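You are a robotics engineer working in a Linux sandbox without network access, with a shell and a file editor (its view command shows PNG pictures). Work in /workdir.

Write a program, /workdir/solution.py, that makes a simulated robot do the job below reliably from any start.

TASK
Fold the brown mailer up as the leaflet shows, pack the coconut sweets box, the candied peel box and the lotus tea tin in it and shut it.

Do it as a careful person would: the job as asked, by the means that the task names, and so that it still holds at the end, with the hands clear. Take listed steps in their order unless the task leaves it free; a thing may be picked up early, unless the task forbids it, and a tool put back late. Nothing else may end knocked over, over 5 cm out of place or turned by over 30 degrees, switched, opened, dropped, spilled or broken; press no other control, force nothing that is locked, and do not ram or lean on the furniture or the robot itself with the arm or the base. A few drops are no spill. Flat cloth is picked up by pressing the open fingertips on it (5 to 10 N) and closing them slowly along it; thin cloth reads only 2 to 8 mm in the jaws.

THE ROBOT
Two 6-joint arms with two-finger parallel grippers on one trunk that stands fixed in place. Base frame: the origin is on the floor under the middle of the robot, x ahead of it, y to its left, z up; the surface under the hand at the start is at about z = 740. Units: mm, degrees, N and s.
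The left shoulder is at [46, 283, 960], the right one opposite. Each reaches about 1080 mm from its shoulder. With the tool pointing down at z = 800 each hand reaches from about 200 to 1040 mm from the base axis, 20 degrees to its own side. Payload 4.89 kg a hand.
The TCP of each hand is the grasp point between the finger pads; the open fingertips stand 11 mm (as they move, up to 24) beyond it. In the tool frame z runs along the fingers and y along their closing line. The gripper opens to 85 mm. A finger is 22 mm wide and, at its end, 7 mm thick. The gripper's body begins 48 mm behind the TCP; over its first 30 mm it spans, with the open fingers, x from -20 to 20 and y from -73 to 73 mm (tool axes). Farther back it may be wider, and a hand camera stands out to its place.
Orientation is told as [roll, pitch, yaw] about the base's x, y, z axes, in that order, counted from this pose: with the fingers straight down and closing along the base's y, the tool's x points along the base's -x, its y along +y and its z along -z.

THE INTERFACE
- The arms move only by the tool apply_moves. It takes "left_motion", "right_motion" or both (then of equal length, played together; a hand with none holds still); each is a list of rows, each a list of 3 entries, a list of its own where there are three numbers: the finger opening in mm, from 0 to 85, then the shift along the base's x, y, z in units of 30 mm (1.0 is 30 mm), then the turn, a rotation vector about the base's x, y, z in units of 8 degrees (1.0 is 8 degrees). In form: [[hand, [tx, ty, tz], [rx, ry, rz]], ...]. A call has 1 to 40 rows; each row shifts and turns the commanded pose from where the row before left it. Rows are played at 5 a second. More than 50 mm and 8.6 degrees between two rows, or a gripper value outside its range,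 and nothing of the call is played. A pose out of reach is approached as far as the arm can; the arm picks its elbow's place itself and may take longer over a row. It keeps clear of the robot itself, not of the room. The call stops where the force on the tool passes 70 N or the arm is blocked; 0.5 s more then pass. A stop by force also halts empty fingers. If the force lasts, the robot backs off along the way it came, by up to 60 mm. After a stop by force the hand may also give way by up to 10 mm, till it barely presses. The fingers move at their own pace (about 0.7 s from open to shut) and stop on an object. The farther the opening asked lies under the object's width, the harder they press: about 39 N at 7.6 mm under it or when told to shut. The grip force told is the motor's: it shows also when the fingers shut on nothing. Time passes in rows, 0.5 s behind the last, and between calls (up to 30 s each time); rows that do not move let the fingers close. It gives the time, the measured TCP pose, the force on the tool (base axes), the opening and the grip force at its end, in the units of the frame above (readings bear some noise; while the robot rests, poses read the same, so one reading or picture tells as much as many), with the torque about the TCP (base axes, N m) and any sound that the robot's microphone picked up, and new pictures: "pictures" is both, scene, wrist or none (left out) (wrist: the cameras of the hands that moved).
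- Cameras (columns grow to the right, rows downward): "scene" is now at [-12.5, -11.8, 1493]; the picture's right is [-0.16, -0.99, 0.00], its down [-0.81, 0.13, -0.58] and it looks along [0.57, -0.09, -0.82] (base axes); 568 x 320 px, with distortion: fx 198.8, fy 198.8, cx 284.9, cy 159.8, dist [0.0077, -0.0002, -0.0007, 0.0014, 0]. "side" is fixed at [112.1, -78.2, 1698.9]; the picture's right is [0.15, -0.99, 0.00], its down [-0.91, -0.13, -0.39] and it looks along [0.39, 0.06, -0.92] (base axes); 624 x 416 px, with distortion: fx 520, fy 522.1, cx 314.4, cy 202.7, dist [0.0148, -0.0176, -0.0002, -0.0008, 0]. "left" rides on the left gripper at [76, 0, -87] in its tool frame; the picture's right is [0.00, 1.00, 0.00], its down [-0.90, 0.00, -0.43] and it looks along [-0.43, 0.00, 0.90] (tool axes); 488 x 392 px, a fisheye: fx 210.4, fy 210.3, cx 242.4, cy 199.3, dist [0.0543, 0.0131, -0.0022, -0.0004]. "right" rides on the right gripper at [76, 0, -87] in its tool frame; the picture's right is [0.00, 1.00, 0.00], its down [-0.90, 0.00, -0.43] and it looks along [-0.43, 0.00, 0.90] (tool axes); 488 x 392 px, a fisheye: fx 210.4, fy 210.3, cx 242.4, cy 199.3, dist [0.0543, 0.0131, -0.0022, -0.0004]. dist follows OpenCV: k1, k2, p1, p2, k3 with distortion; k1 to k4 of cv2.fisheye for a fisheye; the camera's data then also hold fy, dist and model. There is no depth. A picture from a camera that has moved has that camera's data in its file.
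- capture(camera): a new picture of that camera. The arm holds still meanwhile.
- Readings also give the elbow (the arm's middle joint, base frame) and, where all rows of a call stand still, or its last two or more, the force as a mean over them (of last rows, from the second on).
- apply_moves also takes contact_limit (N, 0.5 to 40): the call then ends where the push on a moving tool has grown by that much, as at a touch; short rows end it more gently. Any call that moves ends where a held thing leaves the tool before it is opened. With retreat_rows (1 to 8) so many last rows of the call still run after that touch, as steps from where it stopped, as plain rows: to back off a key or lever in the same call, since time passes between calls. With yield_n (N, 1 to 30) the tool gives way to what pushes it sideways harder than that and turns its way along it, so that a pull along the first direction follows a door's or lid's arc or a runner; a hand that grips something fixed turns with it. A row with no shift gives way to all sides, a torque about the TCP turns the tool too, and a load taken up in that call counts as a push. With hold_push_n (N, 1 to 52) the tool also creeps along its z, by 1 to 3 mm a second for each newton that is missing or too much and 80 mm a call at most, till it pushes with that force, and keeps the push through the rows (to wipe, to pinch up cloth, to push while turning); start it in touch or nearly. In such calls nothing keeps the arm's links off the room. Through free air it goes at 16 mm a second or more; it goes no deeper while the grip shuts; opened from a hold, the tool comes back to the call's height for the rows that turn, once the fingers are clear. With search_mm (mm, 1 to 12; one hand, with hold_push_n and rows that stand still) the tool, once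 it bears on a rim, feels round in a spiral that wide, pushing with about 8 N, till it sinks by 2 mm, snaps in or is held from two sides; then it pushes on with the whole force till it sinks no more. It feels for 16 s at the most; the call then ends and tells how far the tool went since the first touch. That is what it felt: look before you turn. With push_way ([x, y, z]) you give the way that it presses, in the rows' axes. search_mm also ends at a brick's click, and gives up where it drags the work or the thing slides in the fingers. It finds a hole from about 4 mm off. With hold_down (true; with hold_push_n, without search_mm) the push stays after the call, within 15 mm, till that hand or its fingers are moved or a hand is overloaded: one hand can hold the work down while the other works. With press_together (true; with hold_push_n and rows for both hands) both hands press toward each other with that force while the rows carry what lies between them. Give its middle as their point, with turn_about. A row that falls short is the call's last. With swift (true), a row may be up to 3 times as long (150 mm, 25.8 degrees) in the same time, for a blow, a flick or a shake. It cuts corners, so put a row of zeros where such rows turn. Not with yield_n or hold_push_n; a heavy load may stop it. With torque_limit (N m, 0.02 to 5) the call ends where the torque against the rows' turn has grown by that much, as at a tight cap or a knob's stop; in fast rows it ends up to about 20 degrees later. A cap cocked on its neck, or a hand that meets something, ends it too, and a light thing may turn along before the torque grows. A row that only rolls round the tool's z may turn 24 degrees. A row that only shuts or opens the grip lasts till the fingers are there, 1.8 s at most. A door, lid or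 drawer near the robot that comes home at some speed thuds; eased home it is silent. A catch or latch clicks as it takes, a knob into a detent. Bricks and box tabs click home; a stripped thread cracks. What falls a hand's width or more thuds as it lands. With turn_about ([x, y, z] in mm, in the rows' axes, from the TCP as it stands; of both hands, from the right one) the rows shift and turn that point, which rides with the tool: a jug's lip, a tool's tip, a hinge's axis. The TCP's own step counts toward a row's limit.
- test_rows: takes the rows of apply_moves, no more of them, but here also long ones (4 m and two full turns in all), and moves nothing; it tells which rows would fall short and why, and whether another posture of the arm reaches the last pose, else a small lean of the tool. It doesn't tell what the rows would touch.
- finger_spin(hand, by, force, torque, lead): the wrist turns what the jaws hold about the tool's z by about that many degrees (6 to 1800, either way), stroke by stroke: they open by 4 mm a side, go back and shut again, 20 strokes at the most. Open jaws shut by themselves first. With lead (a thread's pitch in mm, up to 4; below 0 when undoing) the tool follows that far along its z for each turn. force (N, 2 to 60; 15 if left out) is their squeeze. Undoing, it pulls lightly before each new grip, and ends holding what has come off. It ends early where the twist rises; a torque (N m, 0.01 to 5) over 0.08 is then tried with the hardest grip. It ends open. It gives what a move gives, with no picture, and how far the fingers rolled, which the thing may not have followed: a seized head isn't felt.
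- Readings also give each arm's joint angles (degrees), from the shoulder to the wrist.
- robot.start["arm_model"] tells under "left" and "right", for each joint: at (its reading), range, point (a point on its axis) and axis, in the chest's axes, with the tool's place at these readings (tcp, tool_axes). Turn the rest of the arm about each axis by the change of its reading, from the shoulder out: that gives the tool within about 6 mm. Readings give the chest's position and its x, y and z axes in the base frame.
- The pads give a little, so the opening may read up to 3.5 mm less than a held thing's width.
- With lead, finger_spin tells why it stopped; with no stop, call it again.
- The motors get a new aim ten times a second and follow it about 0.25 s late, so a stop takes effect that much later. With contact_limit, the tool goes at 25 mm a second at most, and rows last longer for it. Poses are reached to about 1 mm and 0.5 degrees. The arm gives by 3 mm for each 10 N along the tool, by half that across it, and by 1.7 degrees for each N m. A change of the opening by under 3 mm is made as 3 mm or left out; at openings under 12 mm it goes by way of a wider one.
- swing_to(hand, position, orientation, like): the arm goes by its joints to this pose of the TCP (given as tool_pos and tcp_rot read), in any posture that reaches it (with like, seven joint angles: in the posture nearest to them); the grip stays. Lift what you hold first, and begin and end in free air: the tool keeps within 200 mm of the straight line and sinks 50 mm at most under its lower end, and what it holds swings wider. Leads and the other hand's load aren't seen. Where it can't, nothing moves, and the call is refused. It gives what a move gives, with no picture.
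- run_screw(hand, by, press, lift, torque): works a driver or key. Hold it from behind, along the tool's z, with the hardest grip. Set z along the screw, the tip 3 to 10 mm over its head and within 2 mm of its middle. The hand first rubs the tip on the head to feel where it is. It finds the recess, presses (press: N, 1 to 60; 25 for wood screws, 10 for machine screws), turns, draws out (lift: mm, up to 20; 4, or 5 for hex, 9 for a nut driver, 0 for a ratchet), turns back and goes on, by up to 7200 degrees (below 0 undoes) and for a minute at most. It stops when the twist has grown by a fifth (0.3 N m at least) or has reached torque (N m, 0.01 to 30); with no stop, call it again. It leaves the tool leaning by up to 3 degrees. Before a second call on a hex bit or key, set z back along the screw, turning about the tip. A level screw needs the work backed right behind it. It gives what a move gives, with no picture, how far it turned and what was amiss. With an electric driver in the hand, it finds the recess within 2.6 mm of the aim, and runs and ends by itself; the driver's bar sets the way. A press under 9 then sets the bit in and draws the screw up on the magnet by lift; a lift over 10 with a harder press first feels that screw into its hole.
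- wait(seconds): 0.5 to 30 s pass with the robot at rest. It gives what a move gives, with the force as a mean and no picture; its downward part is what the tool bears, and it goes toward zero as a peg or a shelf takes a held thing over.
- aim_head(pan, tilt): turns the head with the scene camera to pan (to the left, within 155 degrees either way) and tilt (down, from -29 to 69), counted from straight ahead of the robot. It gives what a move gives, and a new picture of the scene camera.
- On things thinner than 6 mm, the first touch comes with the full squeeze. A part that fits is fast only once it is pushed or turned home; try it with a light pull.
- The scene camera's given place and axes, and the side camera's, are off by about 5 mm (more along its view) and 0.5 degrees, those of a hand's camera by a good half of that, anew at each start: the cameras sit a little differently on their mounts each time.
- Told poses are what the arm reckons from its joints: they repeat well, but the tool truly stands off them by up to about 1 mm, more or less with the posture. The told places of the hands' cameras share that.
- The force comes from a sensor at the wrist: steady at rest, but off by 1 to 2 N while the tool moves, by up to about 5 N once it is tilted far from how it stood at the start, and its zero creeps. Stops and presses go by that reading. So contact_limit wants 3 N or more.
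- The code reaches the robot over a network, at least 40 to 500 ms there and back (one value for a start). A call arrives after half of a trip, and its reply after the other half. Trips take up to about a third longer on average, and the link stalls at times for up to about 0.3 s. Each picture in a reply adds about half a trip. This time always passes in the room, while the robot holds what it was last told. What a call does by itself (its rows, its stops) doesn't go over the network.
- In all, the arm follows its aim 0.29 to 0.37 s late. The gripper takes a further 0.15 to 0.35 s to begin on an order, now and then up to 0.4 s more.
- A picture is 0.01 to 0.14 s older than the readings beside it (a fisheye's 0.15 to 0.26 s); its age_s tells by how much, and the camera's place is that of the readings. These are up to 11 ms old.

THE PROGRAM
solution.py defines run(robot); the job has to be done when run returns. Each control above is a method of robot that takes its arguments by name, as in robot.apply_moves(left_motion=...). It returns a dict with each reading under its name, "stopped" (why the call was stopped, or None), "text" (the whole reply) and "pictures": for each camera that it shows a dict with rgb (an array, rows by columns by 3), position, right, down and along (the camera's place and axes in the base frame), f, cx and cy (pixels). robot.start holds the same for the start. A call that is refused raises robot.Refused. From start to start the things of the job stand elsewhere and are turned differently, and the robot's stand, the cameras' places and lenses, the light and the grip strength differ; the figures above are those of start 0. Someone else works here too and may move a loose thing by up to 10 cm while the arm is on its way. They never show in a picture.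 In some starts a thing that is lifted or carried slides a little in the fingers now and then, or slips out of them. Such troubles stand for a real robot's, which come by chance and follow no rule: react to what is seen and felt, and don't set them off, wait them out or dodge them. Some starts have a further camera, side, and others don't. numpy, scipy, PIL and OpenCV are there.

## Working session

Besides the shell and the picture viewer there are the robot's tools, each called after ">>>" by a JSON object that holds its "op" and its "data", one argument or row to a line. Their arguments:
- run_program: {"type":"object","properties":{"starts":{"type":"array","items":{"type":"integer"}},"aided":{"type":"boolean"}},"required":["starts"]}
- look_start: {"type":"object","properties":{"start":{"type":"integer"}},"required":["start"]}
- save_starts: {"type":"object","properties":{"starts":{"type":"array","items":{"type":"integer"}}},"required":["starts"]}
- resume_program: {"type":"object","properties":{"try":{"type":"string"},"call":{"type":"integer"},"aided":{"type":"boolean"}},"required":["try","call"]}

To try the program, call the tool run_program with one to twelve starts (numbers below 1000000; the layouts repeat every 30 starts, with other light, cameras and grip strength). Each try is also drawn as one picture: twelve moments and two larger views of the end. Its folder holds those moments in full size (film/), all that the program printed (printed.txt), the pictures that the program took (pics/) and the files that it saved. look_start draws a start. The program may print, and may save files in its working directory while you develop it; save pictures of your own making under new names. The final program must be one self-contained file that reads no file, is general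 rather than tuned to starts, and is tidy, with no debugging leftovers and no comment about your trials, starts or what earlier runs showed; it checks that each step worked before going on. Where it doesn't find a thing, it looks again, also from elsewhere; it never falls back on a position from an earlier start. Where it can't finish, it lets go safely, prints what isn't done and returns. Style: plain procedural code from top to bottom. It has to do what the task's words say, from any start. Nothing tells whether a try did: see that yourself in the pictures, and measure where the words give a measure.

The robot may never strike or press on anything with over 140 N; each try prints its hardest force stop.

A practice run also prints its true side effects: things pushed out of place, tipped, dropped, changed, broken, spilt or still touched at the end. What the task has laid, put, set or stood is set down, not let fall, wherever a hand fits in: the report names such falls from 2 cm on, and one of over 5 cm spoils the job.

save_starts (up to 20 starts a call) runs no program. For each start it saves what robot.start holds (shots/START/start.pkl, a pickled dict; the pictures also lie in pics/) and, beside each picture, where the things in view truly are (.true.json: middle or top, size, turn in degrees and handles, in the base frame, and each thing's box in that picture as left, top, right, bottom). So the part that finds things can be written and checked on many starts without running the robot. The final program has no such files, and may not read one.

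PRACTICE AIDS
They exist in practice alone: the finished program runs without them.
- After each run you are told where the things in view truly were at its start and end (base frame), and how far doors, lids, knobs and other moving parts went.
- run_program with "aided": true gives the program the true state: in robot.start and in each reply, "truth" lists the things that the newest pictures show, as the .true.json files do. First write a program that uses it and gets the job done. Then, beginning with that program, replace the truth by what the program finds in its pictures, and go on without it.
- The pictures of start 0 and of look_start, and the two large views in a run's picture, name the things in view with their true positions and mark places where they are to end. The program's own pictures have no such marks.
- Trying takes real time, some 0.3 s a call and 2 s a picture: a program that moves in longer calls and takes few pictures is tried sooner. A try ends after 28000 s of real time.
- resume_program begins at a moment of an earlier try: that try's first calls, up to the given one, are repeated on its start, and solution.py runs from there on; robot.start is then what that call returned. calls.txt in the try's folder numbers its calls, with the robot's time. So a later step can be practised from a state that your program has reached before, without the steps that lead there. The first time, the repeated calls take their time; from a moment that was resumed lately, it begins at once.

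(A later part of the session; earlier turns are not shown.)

```bash
cd /workdir && wc -l src/*.py && cat src/p3_steps.py
```

```text
  188 src/p1_motion.py
  421 src/p2_vision.py
  408 src/p3_steps.py
  289 src/p4_goods.py
   60 src/p5_run.py
 1366 total


# ---------------------------------------------------------------- holding and moving the mailer

AT_EDGE = 67, -20       # there the front wall of the flat blank overhangs the table


def stands_at(goal, front, back, aside, turn):
    """Whether the mailer is at the goal within these margins."""
    off = to_frame(to_base((0, 0, 0), S.frame), goal)
    return -front < off[0] < back and abs(off[1]) < aside and abs(S.frame.turn - goal.turn) < turn


def slide_to_edge(front, aside, turn):
    """Slide the blank to the table's edge (within these margins), a fingertip on each side flap."""
    goal = on_table(*AT_EDGE)
    for _ in range(6):
        if stands_at(goal, front, 2.5, aside, turn):
            return
        flaps = {s: tip((0, 125 * s, CARD), axes(-10), 0, (11, 0)) for s in HAND}
        move({s: shifted(flaps[s], dz=60) for s in HAND})
        press(flaps, 5.5)
        pressing = {s: here(s) for s in HAND}
        S.frame = goal
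        move(pressing, step=3.5, turn=1.5)
        move({s: shifted(pressing[s], dz=20) for s in HAND}, step=6)
        inspect()
    raise Trouble('the blank would not slide to the edge of the table')


def hold_front_wall(side):
    """This hand pinches the front wall near its own end, leaning away from the other hand."""
    grip = tip((-49, 49 * side, 22), axes(left=22 * side, yaw=-90 * side))
    move({side: [shifted(grip, -4, 25 * side, 70, gap=34), shifted(grip, -4, gap=34)]}, step=30)
    move({side: [shifted(grip, -2), shifted(grip, rows=2)]})
    require(1.5 < reading(side, 'finger_gap') < 7, 'the front wall is not in the jaws')
    S.holder = side


def release_front_wall():
    grip = here(S.holder)
    move({S.holder: [shifted(grip, gap=34), shifted(grip, -4, gap=34),
                     shifted(grip, -4, 25 * S.holder, 70, gap=34)]}, step=30)
    S.holder = None


def hold_at(side, goal):
    """This hand takes the mailer by its front wall, slides it to the goal and keeps hold of it."""
    holds_well = S.holder == side and abs(reading(side, 'contact_force')[2]) < 6      # else it has slid in the jaws
    if holds_well and stands_at(goal, 10, 10, 10, 5):
        return
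    if S.holder and not holds_well:
        release_front_wall()
        inspect()
    if S.holder != side:
        hold_front_wall(side)
    grip = here(side)
    S.frame = goal
    move({side: shifted(grip, dz=0.5)}, step=15)
    move({side: grip})
    inspect()


def hold_for_work_on(side):
    """The other hand holds the mailer where the flap of this side has room."""
    hold_at(-side, on_table(125, 25 - 45 * side))


def packing_place(aside=0):
    return on_table(max(125, 510 - S.table.x), 5 + aside)


def place_for_packing(aside=0):
    """Leave the mailer standing free, clear of everything. Its front wall is free next to the tin."""
    if not stands_at(packing_place(aside), 20, 20, 20, 10):
        hold_at(S.tin_side or LEFT, packing_place(aside))
    if S.holder:
        release_front_wall()
        inspect()


def stands_for_packing():
    inspect()
    return stands_at(packing_place(), 20, 20, 20, 10)


# ---------------------------------------------------------------- folding
# A crease keeps about 0.6 of the deepest angle that it is held at, so each is folded too far.

def fold_back_wall():
    """Raise back wall and lid. The front wall overhangs the table, so the blank can be rocked."""
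    def on_overhang(z, lean, rows=1):
        return tip((-93.5, 25, z), axes(lean, 0, -90), 85, (0, -42.5), rows)

    def on_flap(z):
        return tip((0, 168, z), axes(0, 15, -90), 60, (11, 0))

    def under_tuck(angle):
        c, s = cos_sin(angle)
        under = np.interp(angle, [8, 15, 75, 105, 148], [24, 28, 22, 14, 7])
        R = rot('z', np.interp(angle, [60, 110], [22, 0])) @ axes(0, -np.interp(angle, [100, 150], [45, 15]), -90)
        return tip((49 + 169 * c + under * s, -63, max(12, 1.4 + 169 * s - under * c)), R)

    def behind_wall(angle, radius):
        c, s = cos_sin(angle)
        return tip((49 + radius * c + 1.4 * s, -40, 1.4 + radius * s - 1.4 * c), axes(15, 0, -90), 0, (0, -7))

    slide_to_edge(front=2.5, aside=8, turn=1.5)
    lever = to_frame(to_base((0, 0, 0), S.table), S.frame)[0] + 93.5
    move({LEFT: [on_overhang(40, -20), on_overhang(12, -20)],
          RIGHT: [shifted(under_tuck(8), 20, -60, 40), shifted(under_tuck(8), 20, -50)]})
    move({LEFT: on_overhang(CARD - 0.29 * lever, -21)}, step=4)
    move({RIGHT: under_tuck(8)}, step=20)
    move({LEFT: on_overhang(CARD - 0.29 * lever, -11, 4)})
    move({LEFT: on_overhang(-4, -5, 3)})
    move({LEFT: on_overhang(-4, 1, 3)})
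    move({RIGHT: [under_tuck(a) for a in (*range(20, 91, 10), *range(80, 39, -10))]}, step=20)
    move({LEFT: [on_overhang(35, 1), on_flap(30), on_flap(12)]})
    move({LEFT: on_flap(-5)}, step=6)
    move({RIGHT: [under_tuck(a) for a in range(50, 131, 10)]
          + [behind_wall(130, 150), behind_wall(132, 100), behind_wall(134, 44)]}, step=16)
    move({RIGHT: [behind_wall(a, 44) for a in (146, 152, 158)]}, step=4)
    wait(3)
    move({RIGHT: behind_wall(166, 44)}, step=2)
    wait(6)
    move({RIGHT: [behind_wall(*at) for at in ((140, 44), (120, 50), (120, 120), (100, 150), (75, 150))]},
         step=20)
    move({RIGHT: shifted(here(RIGHT), 20, -130, 30), LEFT: on_flap(60)})
    S.folds['back'] = 84


def back_wall_stands():
    return inspect([{'back': angle} for angle in range(4, 89, 4)])['back'] > 76


def fold_front_wall():
    """The right hand holds the base down; the left one lifts the overhanging wall from below."""
    def on_base(z):
        return tip((10, -52, z), axes(-17), 50, (11, 0))

    def on_wall(angle):
        c, s = cos_sin(angle)
        R = axes(np.interp(angle, [0, 60, 140], [-18, -25, -35]), 0, -175)
        radius, beyond = (53.3, np.interp(angle, [0, 65], [16, 13])) if angle < 65 else (41, 0)
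        point = np.array([-49 - radius * c - 1.4 * s, 60, 1.4 + radius * s - 1.4 * c])
        return tip(point + beyond * R[:, 2], R, 0, (11, 0))

    slide_to_edge(front=9, aside=15, turn=4)
    aside = tip((-30, -180, 200), axes(), 50)
    move({RIGHT: [aside, aside, on_base(60), on_base(12)],
          LEFT: [tip((-30, 180, 150), axes(yaw=-80)), tip((-60, 180, 100), axes(yaw=-90)),
                 tip((-110, 100, 50), axes(-15, 0, -175)), shifted(on_wall(0), -15, 0, 40)]})
    move({RIGHT: on_base(-8), LEFT: shifted(on_wall(0), -7, 0, -2)}, step=10)
    move({LEFT: [on_wall(a) for a in range(0, 61, 10)]}, step=6)
    move({LEFT: [on_wall(a) for a in (*range(70, 141, 10), 147)]}, step=8)
    wait(8)
    move({LEFT: [on_wall(a) for a in range(130, 69, -10)]}, step=10)
    move({LEFT: shifted(here(LEFT), -20, 0, 60), RIGHT: on_base(70)}, step=20)
    move({LEFT: tip((-50, 180, 150), axes(yaw=-90)), RIGHT: aside})
    S.folds['front'] = 82


def front_wall_stands():
    return inspect([{'front': angle} for angle in range(2, 87, 4)])['front'] > 72


def fold_ears(side):
    """Sweep the two ears of this side in over the base; the hand leans clear of the lid's wing."""
    def at(u, v, back, left, yaw, z=16):
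        return tip((u, v * side, z), axes(back, left * side, -yaw * side))

    hold_for_work_on(side)
    sweep = [at(*pose) for pose in ((78, 121, 0, 36, 90), (54, 127, 0, 35, 80), (33, 123, -6, 33, 62),
                                    (20, 114, -13, 30, 45), (14, 100, -19, 27, 28), (13, 87, -23, 24, 12),
                                    (18, 75, -26, 20, 0), (22, 68, -27, 18, 0))]
    move({side: [at(88, 190, 0, 25, 90, 90), at(88, 165, 0, 36, 90, 40), at(88, 121, 0, 36, 90)]}, step=30)
    move({side: sweep}, step=6)
    wait(3)
    move({side: sweep[6:3:-1] + [at(10, 125, -15, 28, 20, 25), at(0, 160, -5, 25, 0, 80)]}, step=12)
    sweep = [at(u, v, 0, left, 0) for u, v, left in ((-61, 118, 30), (-53, 120, 30), (-39, 119, 30), (-27, 109, 30),
                                                     (-22, 98, 30), (-17, 92, 25), (-14, 81, 20), (-18, 68, 15))]
    move({side: [at(-76, 150, 0, 30, 0, 80), at(-76, 118, 0, 30, 0)]}, step=30)
    move({side: sweep}, step=6)
    wait(3)
    move({side: sweep[6:3:-1] + [at(-22, 125, 0, 30, 0, 25), at(-22, 160, 0, 30, 0, 80)]}, step=12)
    S.folds['back ear', side] = S.folds['front ear', side] = 85


def ears_are_in(side):
    """Neither ear stands out any more beyond the mailer's outline."""
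    back, front = ('back ear', side), ('front ear', side)
    folds = inspect([{back: a, front: b} for a in (85, 10, -5) for b in (85, 10, -5)], FROM_THE_SIDE)
    return folds[back] == folds[front] == 85


def square_back_wall(side):
    """Hold the lid upright for a while, so that the back ears lie low enough for the side walls."""
    def behind_lid(angle):
        c, s = cos_sin(angle)
        return tip((49 + 170 * c + 1.4 * s, 55 * side, 1.4 + 170 * s - 1.4 * c),
                   axes(30, 0, -90 * side), 0, (0, -7 * side))

    way = [tip((60, 190 * side, 200), axes(yaw=-45 * side)), tip((130, 140 * side, 220), axes(30, 0, -90 * side))]
    move({side: way + [shifted(behind_lid(70), dz=50), behind_lid(70)]})
    move({side: [behind_lid(a) for a in (80, 88, 93)]}, step=15)
    wait(5)
    move({side: [behind_lid(84), behind_lid(72)]}, step=15)
    move({side: way[::-1]})


def finger_edge(side, v, z, gap, lean, outer, rows=1):
    """The pose with the inner edge of the outer or the inner fingertip at v, z; clear of the lid."""
    edge = 7, (side if outer else -side) * gap / 2
    return tip((-4, v * side, z), rot('x', -lean * side) @ axes(-10), gap, edge, rows)


def on_inner_wall(angle, radius):
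    """Where (v, z) the upper face of the inner wall is once it has turned over by this angle."""
    c, s = cos_sin(angle)
    top_c, top_s = cos_sin(min(0.68 * angle, 90))
    return 93 - 7 * top_s - radius * s + 1.4 * c, 54.9 + 7 * top_c + radius * c + 1.4 * s


def side_wall(side, outer, top, inner):
    return {('outer', side): outer, ('top', side): top, ('inner', side): inner}


def raise_side_wall(side):
    """The holding hand rolls the mailer to lift the flap; this hand raises it and bends it over."""
    def rolled(pose, angle):
        R, pivot = rot('x', angle * side), np.array([0, -93 * side, 1.4])
        return Pose(pivot + R @ (pose.p - pivot), R @ pose.R, pose.gap)

    def under_flap(angle):
        c, s = cos_sin(angle)
        lean, gap = np.interp(angle, [0, 25, 90], [42, 28, 10]), np.interp(angle, [30, 70], [60, 30])
        down, inward = np.interp(angle, [0, 20, 70, 90], [15, 24, 24, 17]) * np.array(cos_sin(lean))
        v, z = 93 + 114.5 * c + 1.4 * s, 1.4 + 114.5 * s - 1.4 * c
        return finger_edge(side, v - inward, z - down, gap, lean, True)

    def bending(angle):
        v, z = on_inner_wall(angle, 34)
        return finger_edge(side, v - 3 * cos_sin(angle)[1], z, 30, np.interp(angle, [0, 90], [10, 0]), True)

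    hold_for_work_on(side)
    S.clicked = False
    grip, below = here(-side), shifted(rolled(under_flap(0), 10), dz=-27)
    move({-side: rolled(grip, 10), side: shifted(below, 0, 20 * side, 90)}, step=30)
    move({side: shifted(below, 0, 20 * side)}, step=30)
    require(move({side: below}, step=5, contact_limit=7), 'the finger did not get under the flap')
    move({side: [rolled(under_flap(a), 10 - a / 3) for a in (0, 10, 20, 30)],
          -side: [rolled(grip, 10 - a / 3) for a in (0, 10, 20, 30)]}, step=8)
    move({side: [under_flap(a) for a in range(40, 91, 10)]}, step=12)
    move({side: [bending(a) for a in range(15, 96, 16)]}, step=8)
    wait(3)
    move({side: [bending(75), bending(45), finger_edge(side, 100, 105, 30, 10, True),
                 finger_edge(side, 150, 115, 30, 25, True)]}, step=15)
    S.folds.update(side_wall(side, 50, 40, 8))


def side_wall_is_raised(side):
    states = [side_wall(side, outer, top, 8) for outer in range(0, 71, 5) for top in range(0, 61, 10)]
    folds = inspect(states)
    return folds['outer', side] >= 35 and folds['top', side] >= 20


def lock_side_wall(side):
    """Roll the inner wall down over the ears and pinch the double wall till its tab is in the slot."""
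    hold_for_work_on(side)
    if S.folds['back'] < 90:
        square_back_wall(side)
    move({side: [finger_edge(side, 150, z, 58, 45, False) for z in (115, 85)]}, step=30)
    move({side: [finger_edge(side, v, z, 58, 45, False) for v, z in ((125, 86), (93, 90), on_inner_wall(50, 36))]},
         step=10)
    for angle, radius, lean, gap in ((70, 36, 40, 58), (90, 36, 33, 58), (105, 37, 22, 52), (120, 39, 12, 46),
                                     (135, 42, 4, 40), (150, 45, 0, 33)):
        move({side: finger_edge(side, *on_inner_wall(angle, radius), gap, lean, False, 3)}, step=8)
    for gap, z in ((24, 13), (17, 13.5), (11, 14), (4, 14)):
        move({side: finger_edge(side, 94.6 - max(gap, 10) / 2 - gap / 2, z, gap, 0, False, 4)})
    require(7 < reading(side, 'finger_gap') < 13, 'the double wall is not in the jaws')
    move({side: [finger_edge(side, 74.5, 14, 30, 0, False, 5), finger_edge(side, 74.5, 75, 30, 0, False)]}, step=20)
    top = tip((12, 89.5 * side, 59.5), axes(-12), 0, (-11, 0))
    move({side: shifted(top, dz=16, rows=4)})
    press({side: top}, 16)
    move({side: shifted(top, -10, 10 * side, 50)}, step=25)
    S.folds.update(locked_wall(side))


def locked_wall(side):
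    return {**side_wall(side, 90, 90, 90), 'front': 90, 'back': 90, ('back ear', side): 90, ('front ear', side): 90}


def side_wall_is_locked(side):
    """The tab has clicked into its slot, and the wall has not sprung open."""
    walls = {} if S.folds.get(('outer', -side)) == 90 else {'front': 82, 'back': 84}
    sprung = [{**side_wall(side, outer, top, inner), **walls}
              for outer in (45, 55, 65) for top in (35, 50, 65) for inner in (10, 35, 60)]
    return inspect([locked_wall(side), *sprung])['outer', side] == 90 and S.clicked


def fold_wing(side):
    """The far hand steadies the lid by its top edge while this one sweeps the wing in."""
    def on_wing(angle):
        c, s = cos_sin(angle)
        normal = np.array([c, s * side, 0])
        R = axes(np.interp(angle, [0, 90, 150], [0, -12, -20]), np.interp(angle, [0, 90, 150], [28, 20, 5]) * side)
        corner = np.abs(normal @ R)[:2] @ [11, 7]
        return tip(np.array([50 - 34 * s, (82 + 34 * c) * side, 108]) + normal * (1.4 + corner), R)

    grip = tip((50, -30 * side, 134), axes(0, -18 * side, 90 * side))
    above = shifted(grip, 0, -25 * side, 78, gap=44)
    move({-side: [tip((0, -170 * side, 230), axes(yaw=45 * side), 44), above],
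          side: [tip((40, 200 * side, 200), axes(left=10 * side)), shifted(on_wing(0), 24, 25 * side, 50)]})
    move({-side: shifted(grip, gap=44), side: shifted(on_wing(0), 24)}, step=25)
    require(1.5 < set_gap(-side, 0) < 7, 'the lid is not in the jaws')
    move({side: [on_wing(a) for a in (*range(0, 151, 15), 162)]}, step=7)
    wait(6)
    move({side: [on_wing(a) for a in (140, 115, 90, 80)] + [shifted(on_wing(80), -20, 50 * side, 60)]}, step=12)
    set_gap(-side, 44)
    move({-side: above, side: tip((-30, 230 * side, 230), axes())}, step=30)
    S.folds['wing', side] = 95


def wing_is_folded(side):
    return inspect([{('wing', side): angle} for angle in range(0, 111, 5)])['wing', side] > 87


def hold_side_wall():
    grip = tip((-18, -89.3, 33), axes(-20), 9)
    move({RIGHT: [tip((-50, -170, 140), axes(-10), 34), shifted(grip, -16, 0, 45, gap=34)]})
    move({RIGHT: shifted(grip, gap=34)}, step=20)
    require(7 < set_gap(RIGHT, 3) < 13, 'the side wall is not in the jaws')


def release_side_wall():
    set_gap(RIGHT, 34)
    move({RIGHT: shifted(here(RIGHT), -16, 0, 45)}, step=25)


def crease_tuck_flap():
    """Pinch the tuck flap and tip it forward. It is left springy, so that it jams the lid shut."""
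    grip = tip((50, 25, 161), axes(0, 15, -90))

    def bent(pitch, lid_back):
        R, (c, s) = rot('y', -pitch), cos_sin(lid_back)
        hinge = np.array([49.5 + 95.6 * s + 0.12 * lid_back, 0, 53.4 + 95.6 * c])
        return Pose(hinge + R @ (grip.p - [49.5, 0, 149]), R @ grip.R, 0)

    hold_side_wall()
    move({LEFT: [tip((0, 170, 240), axes(yaw=-45), 34), shifted(grip, 0, 15, 50, gap=34)]})
    move({LEFT: shifted(grip, gap=34)}, step=25)
    require(1.5 < set_gap(LEFT, 0) < 7, 'the tuck flap is not in the jaws')
    move({LEFT: [bent(pitch, pitch / 10) for pitch in (*range(10, 71, 10), 76)]}, turn=6)
    move({LEFT: [bent(76, back) for back in (14, 20, 25)]}, step=4)
    wait(5)
    move({LEFT: [bent(70, 12), bent(60, 0)]}, step=8, turn=6)
    set_gap(LEFT, 30)
    grip = here(LEFT)
    move({LEFT: [shifted(grip, *(-55 * grip.R[:, 2])), tip((-10, 40, 235), axes(0, 15, -90), 30)]}, step=25)
    release_side_wall()
    S.folds['tuck'] = 56


def tuck_flap_is_creased():
    return inspect([{'tuck': angle} for angle in range(0, 81, 4)])['tuck'] > 44


def shut_lid():
    """The left hand brings lid and tuck flap down; a right finger on the rim leads the flap in."""
    def on_rim(u, z, v=48):
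        return tip((u, -v, z), axes(-10, -26), 0, (-11, 0))

    def on_tuck(angle, off=1.4):
        c, s = cos_sin(angle)
        return tip((49.5 - 33 * s + off * c, 28, 149 + 33 * c + off * s), axes(42, 0, -90), 46, (0, -23))

    def on_lid(angle, gap, lean, off=1.4, rows=1):
        c, s = cos_sin(angle)
        point = 49.5 - 50 * s + off * c, 28, 53.4 + 50 * c + off * s
        return tip(point, axes(lean, 0, -90), gap, (0, gap / 2), rows)

    move({LEFT: [tip((20, 130, 240), axes(10, 0, -90), 46), shifted(on_tuck(50), 10, 0, 45), on_tuck(50, 10)],
          RIGHT: on_rim(-38, 75)}, step=30)
    require(not move({RIGHT: on_rim(-38, 48)}, step=3, contact_limit=5), 'the finger missed the front rim')
    move({RIGHT: shifted(here(RIGHT), dz=-4)})
    move({LEFT: [on_tuck(a) for a in (55, 65, 75, 85, 95, 105, 118)] + [on_lid(0, 46, 42)]}, step=4)
    move({LEFT: [on_lid(a, 46, 42 - a) for a in (10, 20, 30, 40, 48, 54)]}, step=6, turn=4)
    move({LEFT: [on_lid(55, 51, -10, rows=2), on_lid(56, 58, -6, rows=2), on_lid(57, 68, -3, rows=2),
                 on_lid(58, 72, 0, rows=2)]}, turn=4)
    require(move({LEFT: [on_lid(a, 72, 0) for a in (64, 70, 74)]}, step=3, contact_limit=20), 'the lid jams')
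    move({RIGHT: [on_rim(-40, 61, 58), on_rim(-52, 63, 90), on_rim(-80, 100, 140)]}, step=8)
    require(move({LEFT: [on_lid(a, 72, 0) for a in (80, 86, 90, 94)]}, step=3, contact_limit=20), 'the lid jams')
    move({LEFT: on_lid(94, 72, 0, -3.6)}, step=2)
    wait(8)
    move({LEFT: [on_lid(a, 72, 0) for a in (90, 80, 70)] + [shifted(on_lid(70, 72, 0), dz=50)]}, step=5)
    S.folds['lid'] = S.folds['tuck'] = 90


def lid_is_shut():
    """Seen from the front, a lid that is ajar hides in the mailer's outline; from behind it does not."""
    ajar = [{'lid': angle, 'tuck': tuck} for angle in range(0, 81, 4) for tuck in (60, 85)]
    states = [{'lid': 90, 'tuck': 90}, *ajar]
    if inspect(states)['lid'] < 82:
        return False
    to_leaflet = LEAFLET[0] - to_frame(to_base((0, 0, 0), S.frame), S.table)[0]
    shut = inspect(states, (min(140, to_leaflet - 30), 140, 100, 25))['lid'] > 84
    stand_by()
    return shut
```

```bash
cd /workdir && cat src/p1_motion.py && cat src/p5_run.py
```

```text
"""Fold the brown mailer, pack the three goods in it and shut it.

Most poses are given in the mailer's frame: the origin lies on the table under the middle
of its base, u points to the lid, v to the left and z up. A side is +1 (left) or -1 (right).
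"""
from collections import namedtuple
from contextlib import suppress
from types import SimpleNamespace

import cv2
import numpy as np
from scipy.spatial.transform import Rotation

LEFT, RIGHT = 1, -1
HAND = {LEFT: 'left', RIGHT: 'right'}
DOWN = np.diag([-1.0, 1.0, -1.0])       # tool axes with the fingers straight down
TABLE_Z = 740.0

Pose = namedtuple('Pose', 'p R gap rows', defaults=(1,))     # TCP, tool axes, opening, least rows
Frame = namedtuple('Frame', 'x y turn')                      # a place on the table, base frame
S = SimpleNamespace()                                        # what is known of robot and scene


class Trouble(Exception):
    """A step did not work out."""


def require(done, what):
    if not done:
        raise Trouble(what)


# ---------------------------------------------------------------- frames and poses

def rot(axis, degrees):
    return Rotation.from_euler(axis, degrees, degrees=True).as_matrix()


def cos_sin(degrees):
    return np.cos(np.radians(degrees)), np.sin(np.radians(degrees))


def wrap(degrees, period=360):
    return (degrees + period / 2) % period - period / 2


def to_base(points, frame):
    return np.asarray(points, float) @ rot('z', frame.turn).T + [frame.x, frame.y, TABLE_Z]


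def to_frame(points, frame):
    return (np.asarray(points, float) - [frame.x, frame.y, TABLE_Z]) @ rot('z', frame.turn)


def on_table(depth, left):
    """The frame that far behind the table's front edge and left of the work place's middle."""
    return Frame(*to_base((depth, left, 0), S.table)[:2], S.table.turn)


def axes(back=0, left=0, yaw=0):
    """Tool axes for a hand that is turned by yaw and leans back (+u) and to the left (+v)."""
    return rot('y', back) @ rot('x', -left) @ rot('z', yaw) @ DOWN


def finger_reach(gap):
    """How far the fingertips stand beyond the TCP at this opening."""
    return np.sqrt(57.5 ** 2 - (gap / 2 - 5.7) ** 2) - 33


def tip(point, R, gap=0, edge=(0, 0), rows=1):
    """The pose that puts a point of the fingertips' plane (tool x, y) at the given point."""
    return Pose(np.asarray(point, float) - R @ [*edge, finger_reach(gap)], R, gap, rows)


def shifted(pose, du=0, dv=0, dz=0, gap=None, rows=1):
    return Pose(pose.p + [du, dv, dz], pose.R, pose.gap if gap is None else gap, rows)


def here(side):
    """The pose that this hand was last sent to."""
    aim = S.aim[side]
    return Pose(to_frame(aim.p, S.frame), rot('z', -S.frame.turn) @ aim.R, aim.gap)


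def raised(side, z):
    return shifted(here(side), dz=max(0, z - here(side).p[2]))


# ---------------------------------------------------------------- moving

def reading(side, name):
    return np.array(S.reply[f'{HAND[side]}_{name}'], float)


def measured_pose(side, gap):
    return Pose(reading(side, 'tool_pos'), rot('xyz', reading(side, 'tcp_rot')) @ DOWN, gap)


def turn_between(a, b):
    return Rotation.from_matrix(b.R @ a.R.T).as_rotvec(degrees=True)


def subdivide(start, goal, step, turn):
    """Even rows from one set of poses to the next, for all moving hands together."""
    count = max(max(goal[s].rows, np.linalg.norm(goal[s].p - start[s].p) / step,
                    np.linalg.norm(turn_between(start[s], goal[s])) / turn) for s in goal)
    count = int(np.ceil(count - 1e-6))
    return [{s: Pose(start[s].p + (goal[s].p - start[s].p) * k / count,
                     Rotation.from_rotvec(turn_between(start[s], goal[s]) * k / count,
                                          degrees=True).as_matrix() @ start[s].R, goal[s].gap)
             for s in goal} for k in range(1, count + 1)]


def move(ways, step=45, turn=8.4, carrying=False, **options):
    """Send the hands through their poses ({side: pose or poses}), step mm a row at most.

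    Returns False where a touch (with contact_limit) or the loss of a carried thing ended it.
    """
    ways = {s: [way] if isinstance(way, Pose) else way for s, way in ways.items()}
    path, last = [], dict(S.aim)
    for i in range(max(map(len, ways.values()))):
        goal = {s: way[i] if i < len(way) else way[-1]._replace(rows=1) for s, way in ways.items()}
        goal = {s: w._replace(p=to_base(w.p, S.frame), R=rot('z', S.frame.turn) @ w.R)
                for s, w in goal.items()}
        path += subdivide(last, goal, step, turn)
        last = goal
    while path:
        path[:1] = subdivide(S.aim, path[0], 49, 8.5)
        rows = {f'{HAND[s]}_motion': [] for s in ways}
        for poses in path[:40]:
            for s, pose in poses.items():
                rows[f'{HAND[s]}_motion'].append([float(pose.gap), ((pose.p - S.aim[s].p) / 30).tolist(),
                                                  (turn_between(S.aim[s], pose) / 8).tolist()])
                S.aim[s] = pose
        S.reply = S.robot.apply_moves(**rows, **options)
        S.clicked |= 'click' in S.reply['text']
        why = S.reply['stopped']
        for s in ways:
            if why or f'{HAND[s]} hand out of reach' in S.reply['text']:
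                S.aim[s] = measured_pose(s, S.aim[s].gap)
        if not why:
            path = path[40:]
        elif 'left the tool' in why and not carrying:      # two fingertips lifted off the card
            path = path[min(int(why.split('row ')[1].split()[0]), len(path)) - 1:]
        elif 'left the tool' in why or 'contact_limit' in options:
            return False
        else:
            raise Trouble(f'a move was stopped ({why})')
    return True


def wait(seconds):
    S.reply = S.robot.wait(seconds=seconds)


def set_gap(side, gap):
    """Open or shut the fingers on the spot; returns the opening that they reach."""
    move({side: shifted(here(side), gap=gap, rows=2)})
    return float(reading(side, 'finger_gap'))


def press(touching, force):
    """Lower the hands from just above these touching poses till each presses with that force."""
    move({s: shifted(pose, dz=8) for s, pose in touching.items()}, step=25)
    unloaded = {s: reading(s, 'contact_force')[2] for s in touching}
    move({s: shifted(pose, dz=-force / 2.3) for s, pose in touching.items()}, step=6)
    for _ in range(4):
        missing = {s: force + unloaded[s] - reading(s, 'contact_force')[2] for s in touching}
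        if max(map(abs, missing.values())) < 1.5:
            return
        move({s: shifted(here(s), dz=np.clip(-missing[s] / 2.6, -2, 3)) for s in touching})
    require(max(missing.values()) < force / 2, 'the fingers found nothing to press on')


def let_go():
    """Set down a good that is held, open the fingers that pinch card and draw both hands back."""
    wait(1)
    for side in HAND:
        S.aim[side] = measured_pose(side, S.aim[side].gap)
        gap = float(reading(side, 'finger_gap'))
        if gap > here(side).gap + 15:
            above_table = here(side).p[2] - finger_reach(gap)
            move({side: shifted(here(side), dz=-above_table)}, step=5, carrying=True, contact_limit=6)
        if gap > here(side).gap + 1.5:
            set_gap(side, min(gap + 12, 85))
    move({s: shifted(here(s), *(-60 * here(s).R[:, 2])) for s in HAND}, step=12)
    move({s: raised(s, 230) for s in HAND}, step=25)
    S.holder = None


# ---------------------------------------------------------------- the job

# what is to be done, the action, the check that it has worked, and their argument
STEPS = [('clear the work place', clear_work_place, work_place_is_clear),
         ('fold up the back wall', fold_back_wall, back_wall_stands),
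         ('fold up the front wall', fold_front_wall, front_wall_stands),
         ('fold in the right ears', fold_ears, ears_are_in, RIGHT),
         ('fold in the left ears', fold_ears, ears_are_in, LEFT),
         ('raise the left side wall', raise_side_wall, side_wall_is_raised, LEFT),
         ('lock the left side wall', lock_side_wall, side_wall_is_locked, LEFT),
         ('raise the right side wall', raise_side_wall, side_wall_is_raised, RIGHT),
         ('lock the right side wall', lock_side_wall, side_wall_is_locked, RIGHT),
         ('place the mailer for packing', place_for_packing, stands_for_packing),
         (f'pack the {TIN}', pack, is_packed, TIN),
         (f'pack the {COCONUT}', pack, is_packed, COCONUT),
         (f'pack the {CANDIED}', pack, is_packed, CANDIED),
         ('place the mailer for shutting', place_for_packing, stands_for_packing),
         ('fold the left wing', fold_wing, wing_is_folded, LEFT),
         ('fold the right wing', fold_wing, wing_is_folded, RIGHT),
         ('crease the tuck flap', crease_tuck_flap, tuck_flap_is_creased),
         ('shut the lid', shut_lid, lid_is_shut)]


def carry_out(what, action, has_worked, *arguments):
    """Do a step and check it; where it has not worked, do it again."""
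    for _ in range(7):
        try:
            action(*arguments)
        except Trouble as trouble:
            print(f'While trying to {what}: {trouble}.')
            let_go()
        if has_worked(*arguments):
            return
    raise Trouble(f'could not {what}')


def begin(robot):
    S.robot, S.reply = robot, robot.start
    S.aim = {s: measured_pose(s, min(85.0, float(reading(s, 'finger_gap')))) for s in HAND}
    S.mount = {s: np.zeros(6) for s in HAND}
    S.table, S.frame = Frame(370, 0, 0), Frame(0, 0, 0)      # until they are seen
    S.folds, S.goods, S.packed, S.housings = {}, {}, {}, []
    S.holder, S.tin_side, S.clicked = None, None, False


def run(robot):
    begin(robot)
    to_do = list(STEPS)
    try:
        survey()
        while to_do:
            carry_out(*to_do[0])
            to_do.pop(0)
        print('The mailer is folded, packed and shut.')
    except (Trouble, robot.Refused) as trouble:
        print(f'Giving up: {trouble}. Not done: {", ".join(step[0] for step in to_do)}.')
        with suppress(Trouble, robot.Refused):
            let_go()
```

```bash
cd /workdir && cat dev/dry2.py && cat dev/mk.py && cat dev/sum.sh && cat dev/f.sh
```

```text
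"""dry run of src/* with stubbed vision. usage: dry2.py edge yc [v]"""
import sys,numpy as np
sys.path.insert(0,'/workdir/dev'); import model as M; from dry import Fake
G={}
for f in ('p1_motion','p2_vision','p3_steps','p4_goods','p5_run'): exec(compile(open(f'/workdir/src/{f}.py').read(),f,'exec'),G)
S=G['S']; Frame=G['Frame']
edge,yc=float(sys.argv[1]),float(sys.argv[2]); verbose=len(sys.argv)>3
import inspect as I
def where(): return '>'.join(f'{f.function}:{f.lineno}' for f in I.stack()[::-1] if f.filename[:2] in('p3','p4','p5') or f.function=='survey')[-70:]
KEY={'front':'FW','back':'BW','lid':'L','tuck':'TF','front ear':'FE','back ear':'BE','wing':'LW','outer':'OW','top':'WT','inner':'IW'}
low=[]
class F2(Fake):
    def apply_moves(s,**k):
        import io,contextlib
        rows={h:k[h+'_motion'] for h in s.p if k.get(h+'_motion')}
        p={h:s.p[h].copy() for h in rows}; R={h:s.R[h].copy() for h in rows}; out={}
        ang={(KEY[n] if isinstance(n,str) else 'RL'[n[1]>0]+KEY[n[0]]):a for n,a in S.folds.items()}; T=M.pose_panels(ang)
        for h in rows:
            for i,(g,t,r) in enumerate(rows[h]):
                p[h]=p[h]+30*np.array(t); R[h]=M.Rot.from_rotvec(8*np.array(r),degrees=True).as_matrix()@R[h]
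                parts=M.world((p[h],R[h],g)); X=np.vstack(list(parts.values()))[::4]
                Y=G['to_frame'](X,S.table)
                if 'p4' not in [f.filename[:2] for f in I.stack(0)] and not S.packed: low.append(Y[Y[:,2]<32][::5,:2])
                if verbose and (np.linalg.norm(t)*30>21 or np.linalg.norm(r)*8>7):
                    Y=G['to_frame'](X,S.frame)
                    if np.abs(Y).max(1).min()<260:
                        for n in M.PAN:
                            d=M.pdist(Y,n,T).min()
                            if d<5 and d<out.get(h[0]+'/'+n,(9,))[0]: out[h[0]+'/'+n]=(d,i+1)
                if S.folds.get('back') and not any(f.function in('shut_lid','crease_tuck_flap') for f in I.stack(0)):
                    for kk,XX in parts.items():
                        if kk[:3] in('pad','fol'): continue
                        Y=G['to_frame'](XX[::3],S.frame)
                        if np.abs(Y).max(1).min()>220: continue
                        for bw in ((78,86) if S.folds['back']<90 else (89,)):
                            TT=M.pose_panels({**ang,'BW':bw})
                            for n in('L','TF','LLW','RLW'):
                                d=M.pdist(Y,n,TT).min(); key=f'{h[0]}.{kk.strip("+-")}/{n}'
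                                if d<8 and d<out.get(key,(9,))[0]: out[key]=(d,i+1)
        b=io.StringIO()
        with contextlib.redirect_stdout(b): r=Fake.apply_moves(s,**k)
        msg=b.getvalue().split('):')[-1].strip()+' '+' '.join(f'{k}={d:.0f}@{i}' for k,(d,i) in out.items())
        if msg.strip(): print(where(),f'[{len(next(iter(rows.values())))}]',msg)
        for h in s.p: r[h+'_contact_force']=[0,0,0]
        return r
r=F2(0); G['begin'](r)
tab=Frame(edge,yc,0)
for i,X in enumerate((91,196,301)): r.obst[f'H{i}']=(np.array([edge+X,yc-378,740.]),np.array([edge+X,yc-378,850.]),30)
for i,Y in enumerate(range(-200,201,50)): r.obst[f'leaf{i}']=(np.array([edge+385,yc+Y,740.]),np.array([edge+585,yc+Y,1005.]),3)
r.obst['glass']=(np.array([edge+95,yc+495,740.]),np.array([edge+95,yc+495,820.]),28); r.obst['pot']=(np.array([edge-10,yc+480,740.]),np.array([edge-10,yc+480,810.]),35)
G['find_mailer']=lambda pictures,states:(G['Fit'](S.frame,S.folds,None,1),{}); G['require']=lambda *a:None; G['look']=lambda *a:[None]; G['box_is_at']=G['sits_as_grasped']=lambda *a:True; G['holding']=lambda g:True
G['press']=lambda t,f:G['move'](t)
G['find_good']=lambda name,*a,**k:((Frame(*G['to_base']((0,G['PACKING'][name][4]*S.tin_side,0),S.frame)[:2],0),1) if k.get('packed') else (S.goods[name],1)); G['locate']=lambda *a:None
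_sg=G['set_gap']
def sg(side,gap):
    _sg(side,gap); f=I.stack(0)[1]
    return f.frame.f_locals['grasp'].width if f.function=='pick_up' else 3
G['set_gap']=sg
def survey():
    S.table=tab; S.frame=Frame(edge+125,yc,0)
    for u, v, z, yaw in ((150, 150, 270, 0), (60, 120, 240, -90), (60, 150, 240, 0)):
        G['move']({s: G['tip']((u, v * s, z), G['axes'](yaw=yaw * s), 85) for s in (1,-1)})
    S.frame=Frame(edge+125,yc,15); S.housings=[np.array([edge+X,yc-378,874]) for X in (91,196,301)]
    S.goods={G['TIN']:Frame(edge+130,yc-273,0),G['COCONUT']:Frame(edge+139,yc+266,29),G['CANDIED']:Frame(edge+208,yc-287,49)}
survey()
for st in G['STEPS']: st[1](*st[3:]); st[2](*st[3:])
print('t',r.t,'calls',r.n,{k[:4]:np.round(G['to_frame']((v.x,v.y,0),tab)[:2]).tolist() for k,v in S.goods.items()})
L=np.vstack(low)
print('low sweep',' '.join(f"{x}:{L[(L[:,0]>=x)&(L[:,0]<x+25),1].min():.0f}..{L[(L[:,0]>=x)&(L[:,0]<x+25),1].max():.0f}" for x in range(0,400,25) if ((L[:,0]>=x)&(L[:,0]<x+25)).any()))
"""mk.py [final] [from RUN STAGE] [to STAGE] [exp FILE]"""
import sys,glob
a=sys.argv[1:]; s=''.join(open(f).read() for f in sorted(glob.glob('/workdir/src/p*.py')))
if 'final' not in a:
    res='None'
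    if 'from' in a:
        i=a.index('from'); d=glob.glob(f'/workdir/runs/{a[i+1]}*')[0]; res=open(f'{d}/state{a[i+2]}.txt').read(); print('resume',d.split('/')[-1],'call',eval(res)[1])
    s+=open('/workdir/dev/debug.py').read()+f"_RESUME = {res}\n_LAST = {a[a.index('to')+1] if 'to' in a else 99}\n"
    if 'exp' in a: s+=open(a[a.index('exp')+1]).read()
compile(s,'solution','exec'); open('/workdir/solution.py','w').write(s)
# sum.sh RUNNUMBER
cd /workdir; for r in $(ls -d runs/$1*); do echo "== $r"; grep -E '^    [0-9]|FAILED|FORCED|DONE|RETRY|Trouble|MISSED|Error|sh0\.[0-7]|^[A-Z][a-z]+ ' $r/log.txt | sed -E 's/ find_good:[0-9]+//; s/ inspect:[0-9]+//; s/ tilt0//; s/ (L|R)(BE|FE|IW|OW|WT)=(8[5-9]|9[0-4])//g; s/ STOP stopped in/ STOP/; s/\{l: //; s/,r: //' | cut -c1-${W:-165} | head -${H:-14}; done; date +%H:%M
# f.sh RUN first last [keys regex]: calls of a run, only the angles asked for
cd /workdir; python3 - "$@" <<'PY'
import sys,glob,re
a=sys.argv[1:]; d=glob.glob(f'runs/{a[0]}*')[-1]; keys=a[3] if len(a)>3 else '.*'
for l in open(d+'/full.txt'):
    n=int(l.split()[0])
    if int(a[1])<=n<=int(a[2]):
        l=re.sub(r'<\w+:\d+','',l.rstrip()); l=re.sub(r' ([A-Z]+)=-?\d+',lambda m:m.group(0) if re.fullmatch(keys,m.group(1)) else '',l)
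        print(l.replace('{l: ','').replace(',r: ','').replace('}','').replace('stopped in ','')[:190])
PY
```

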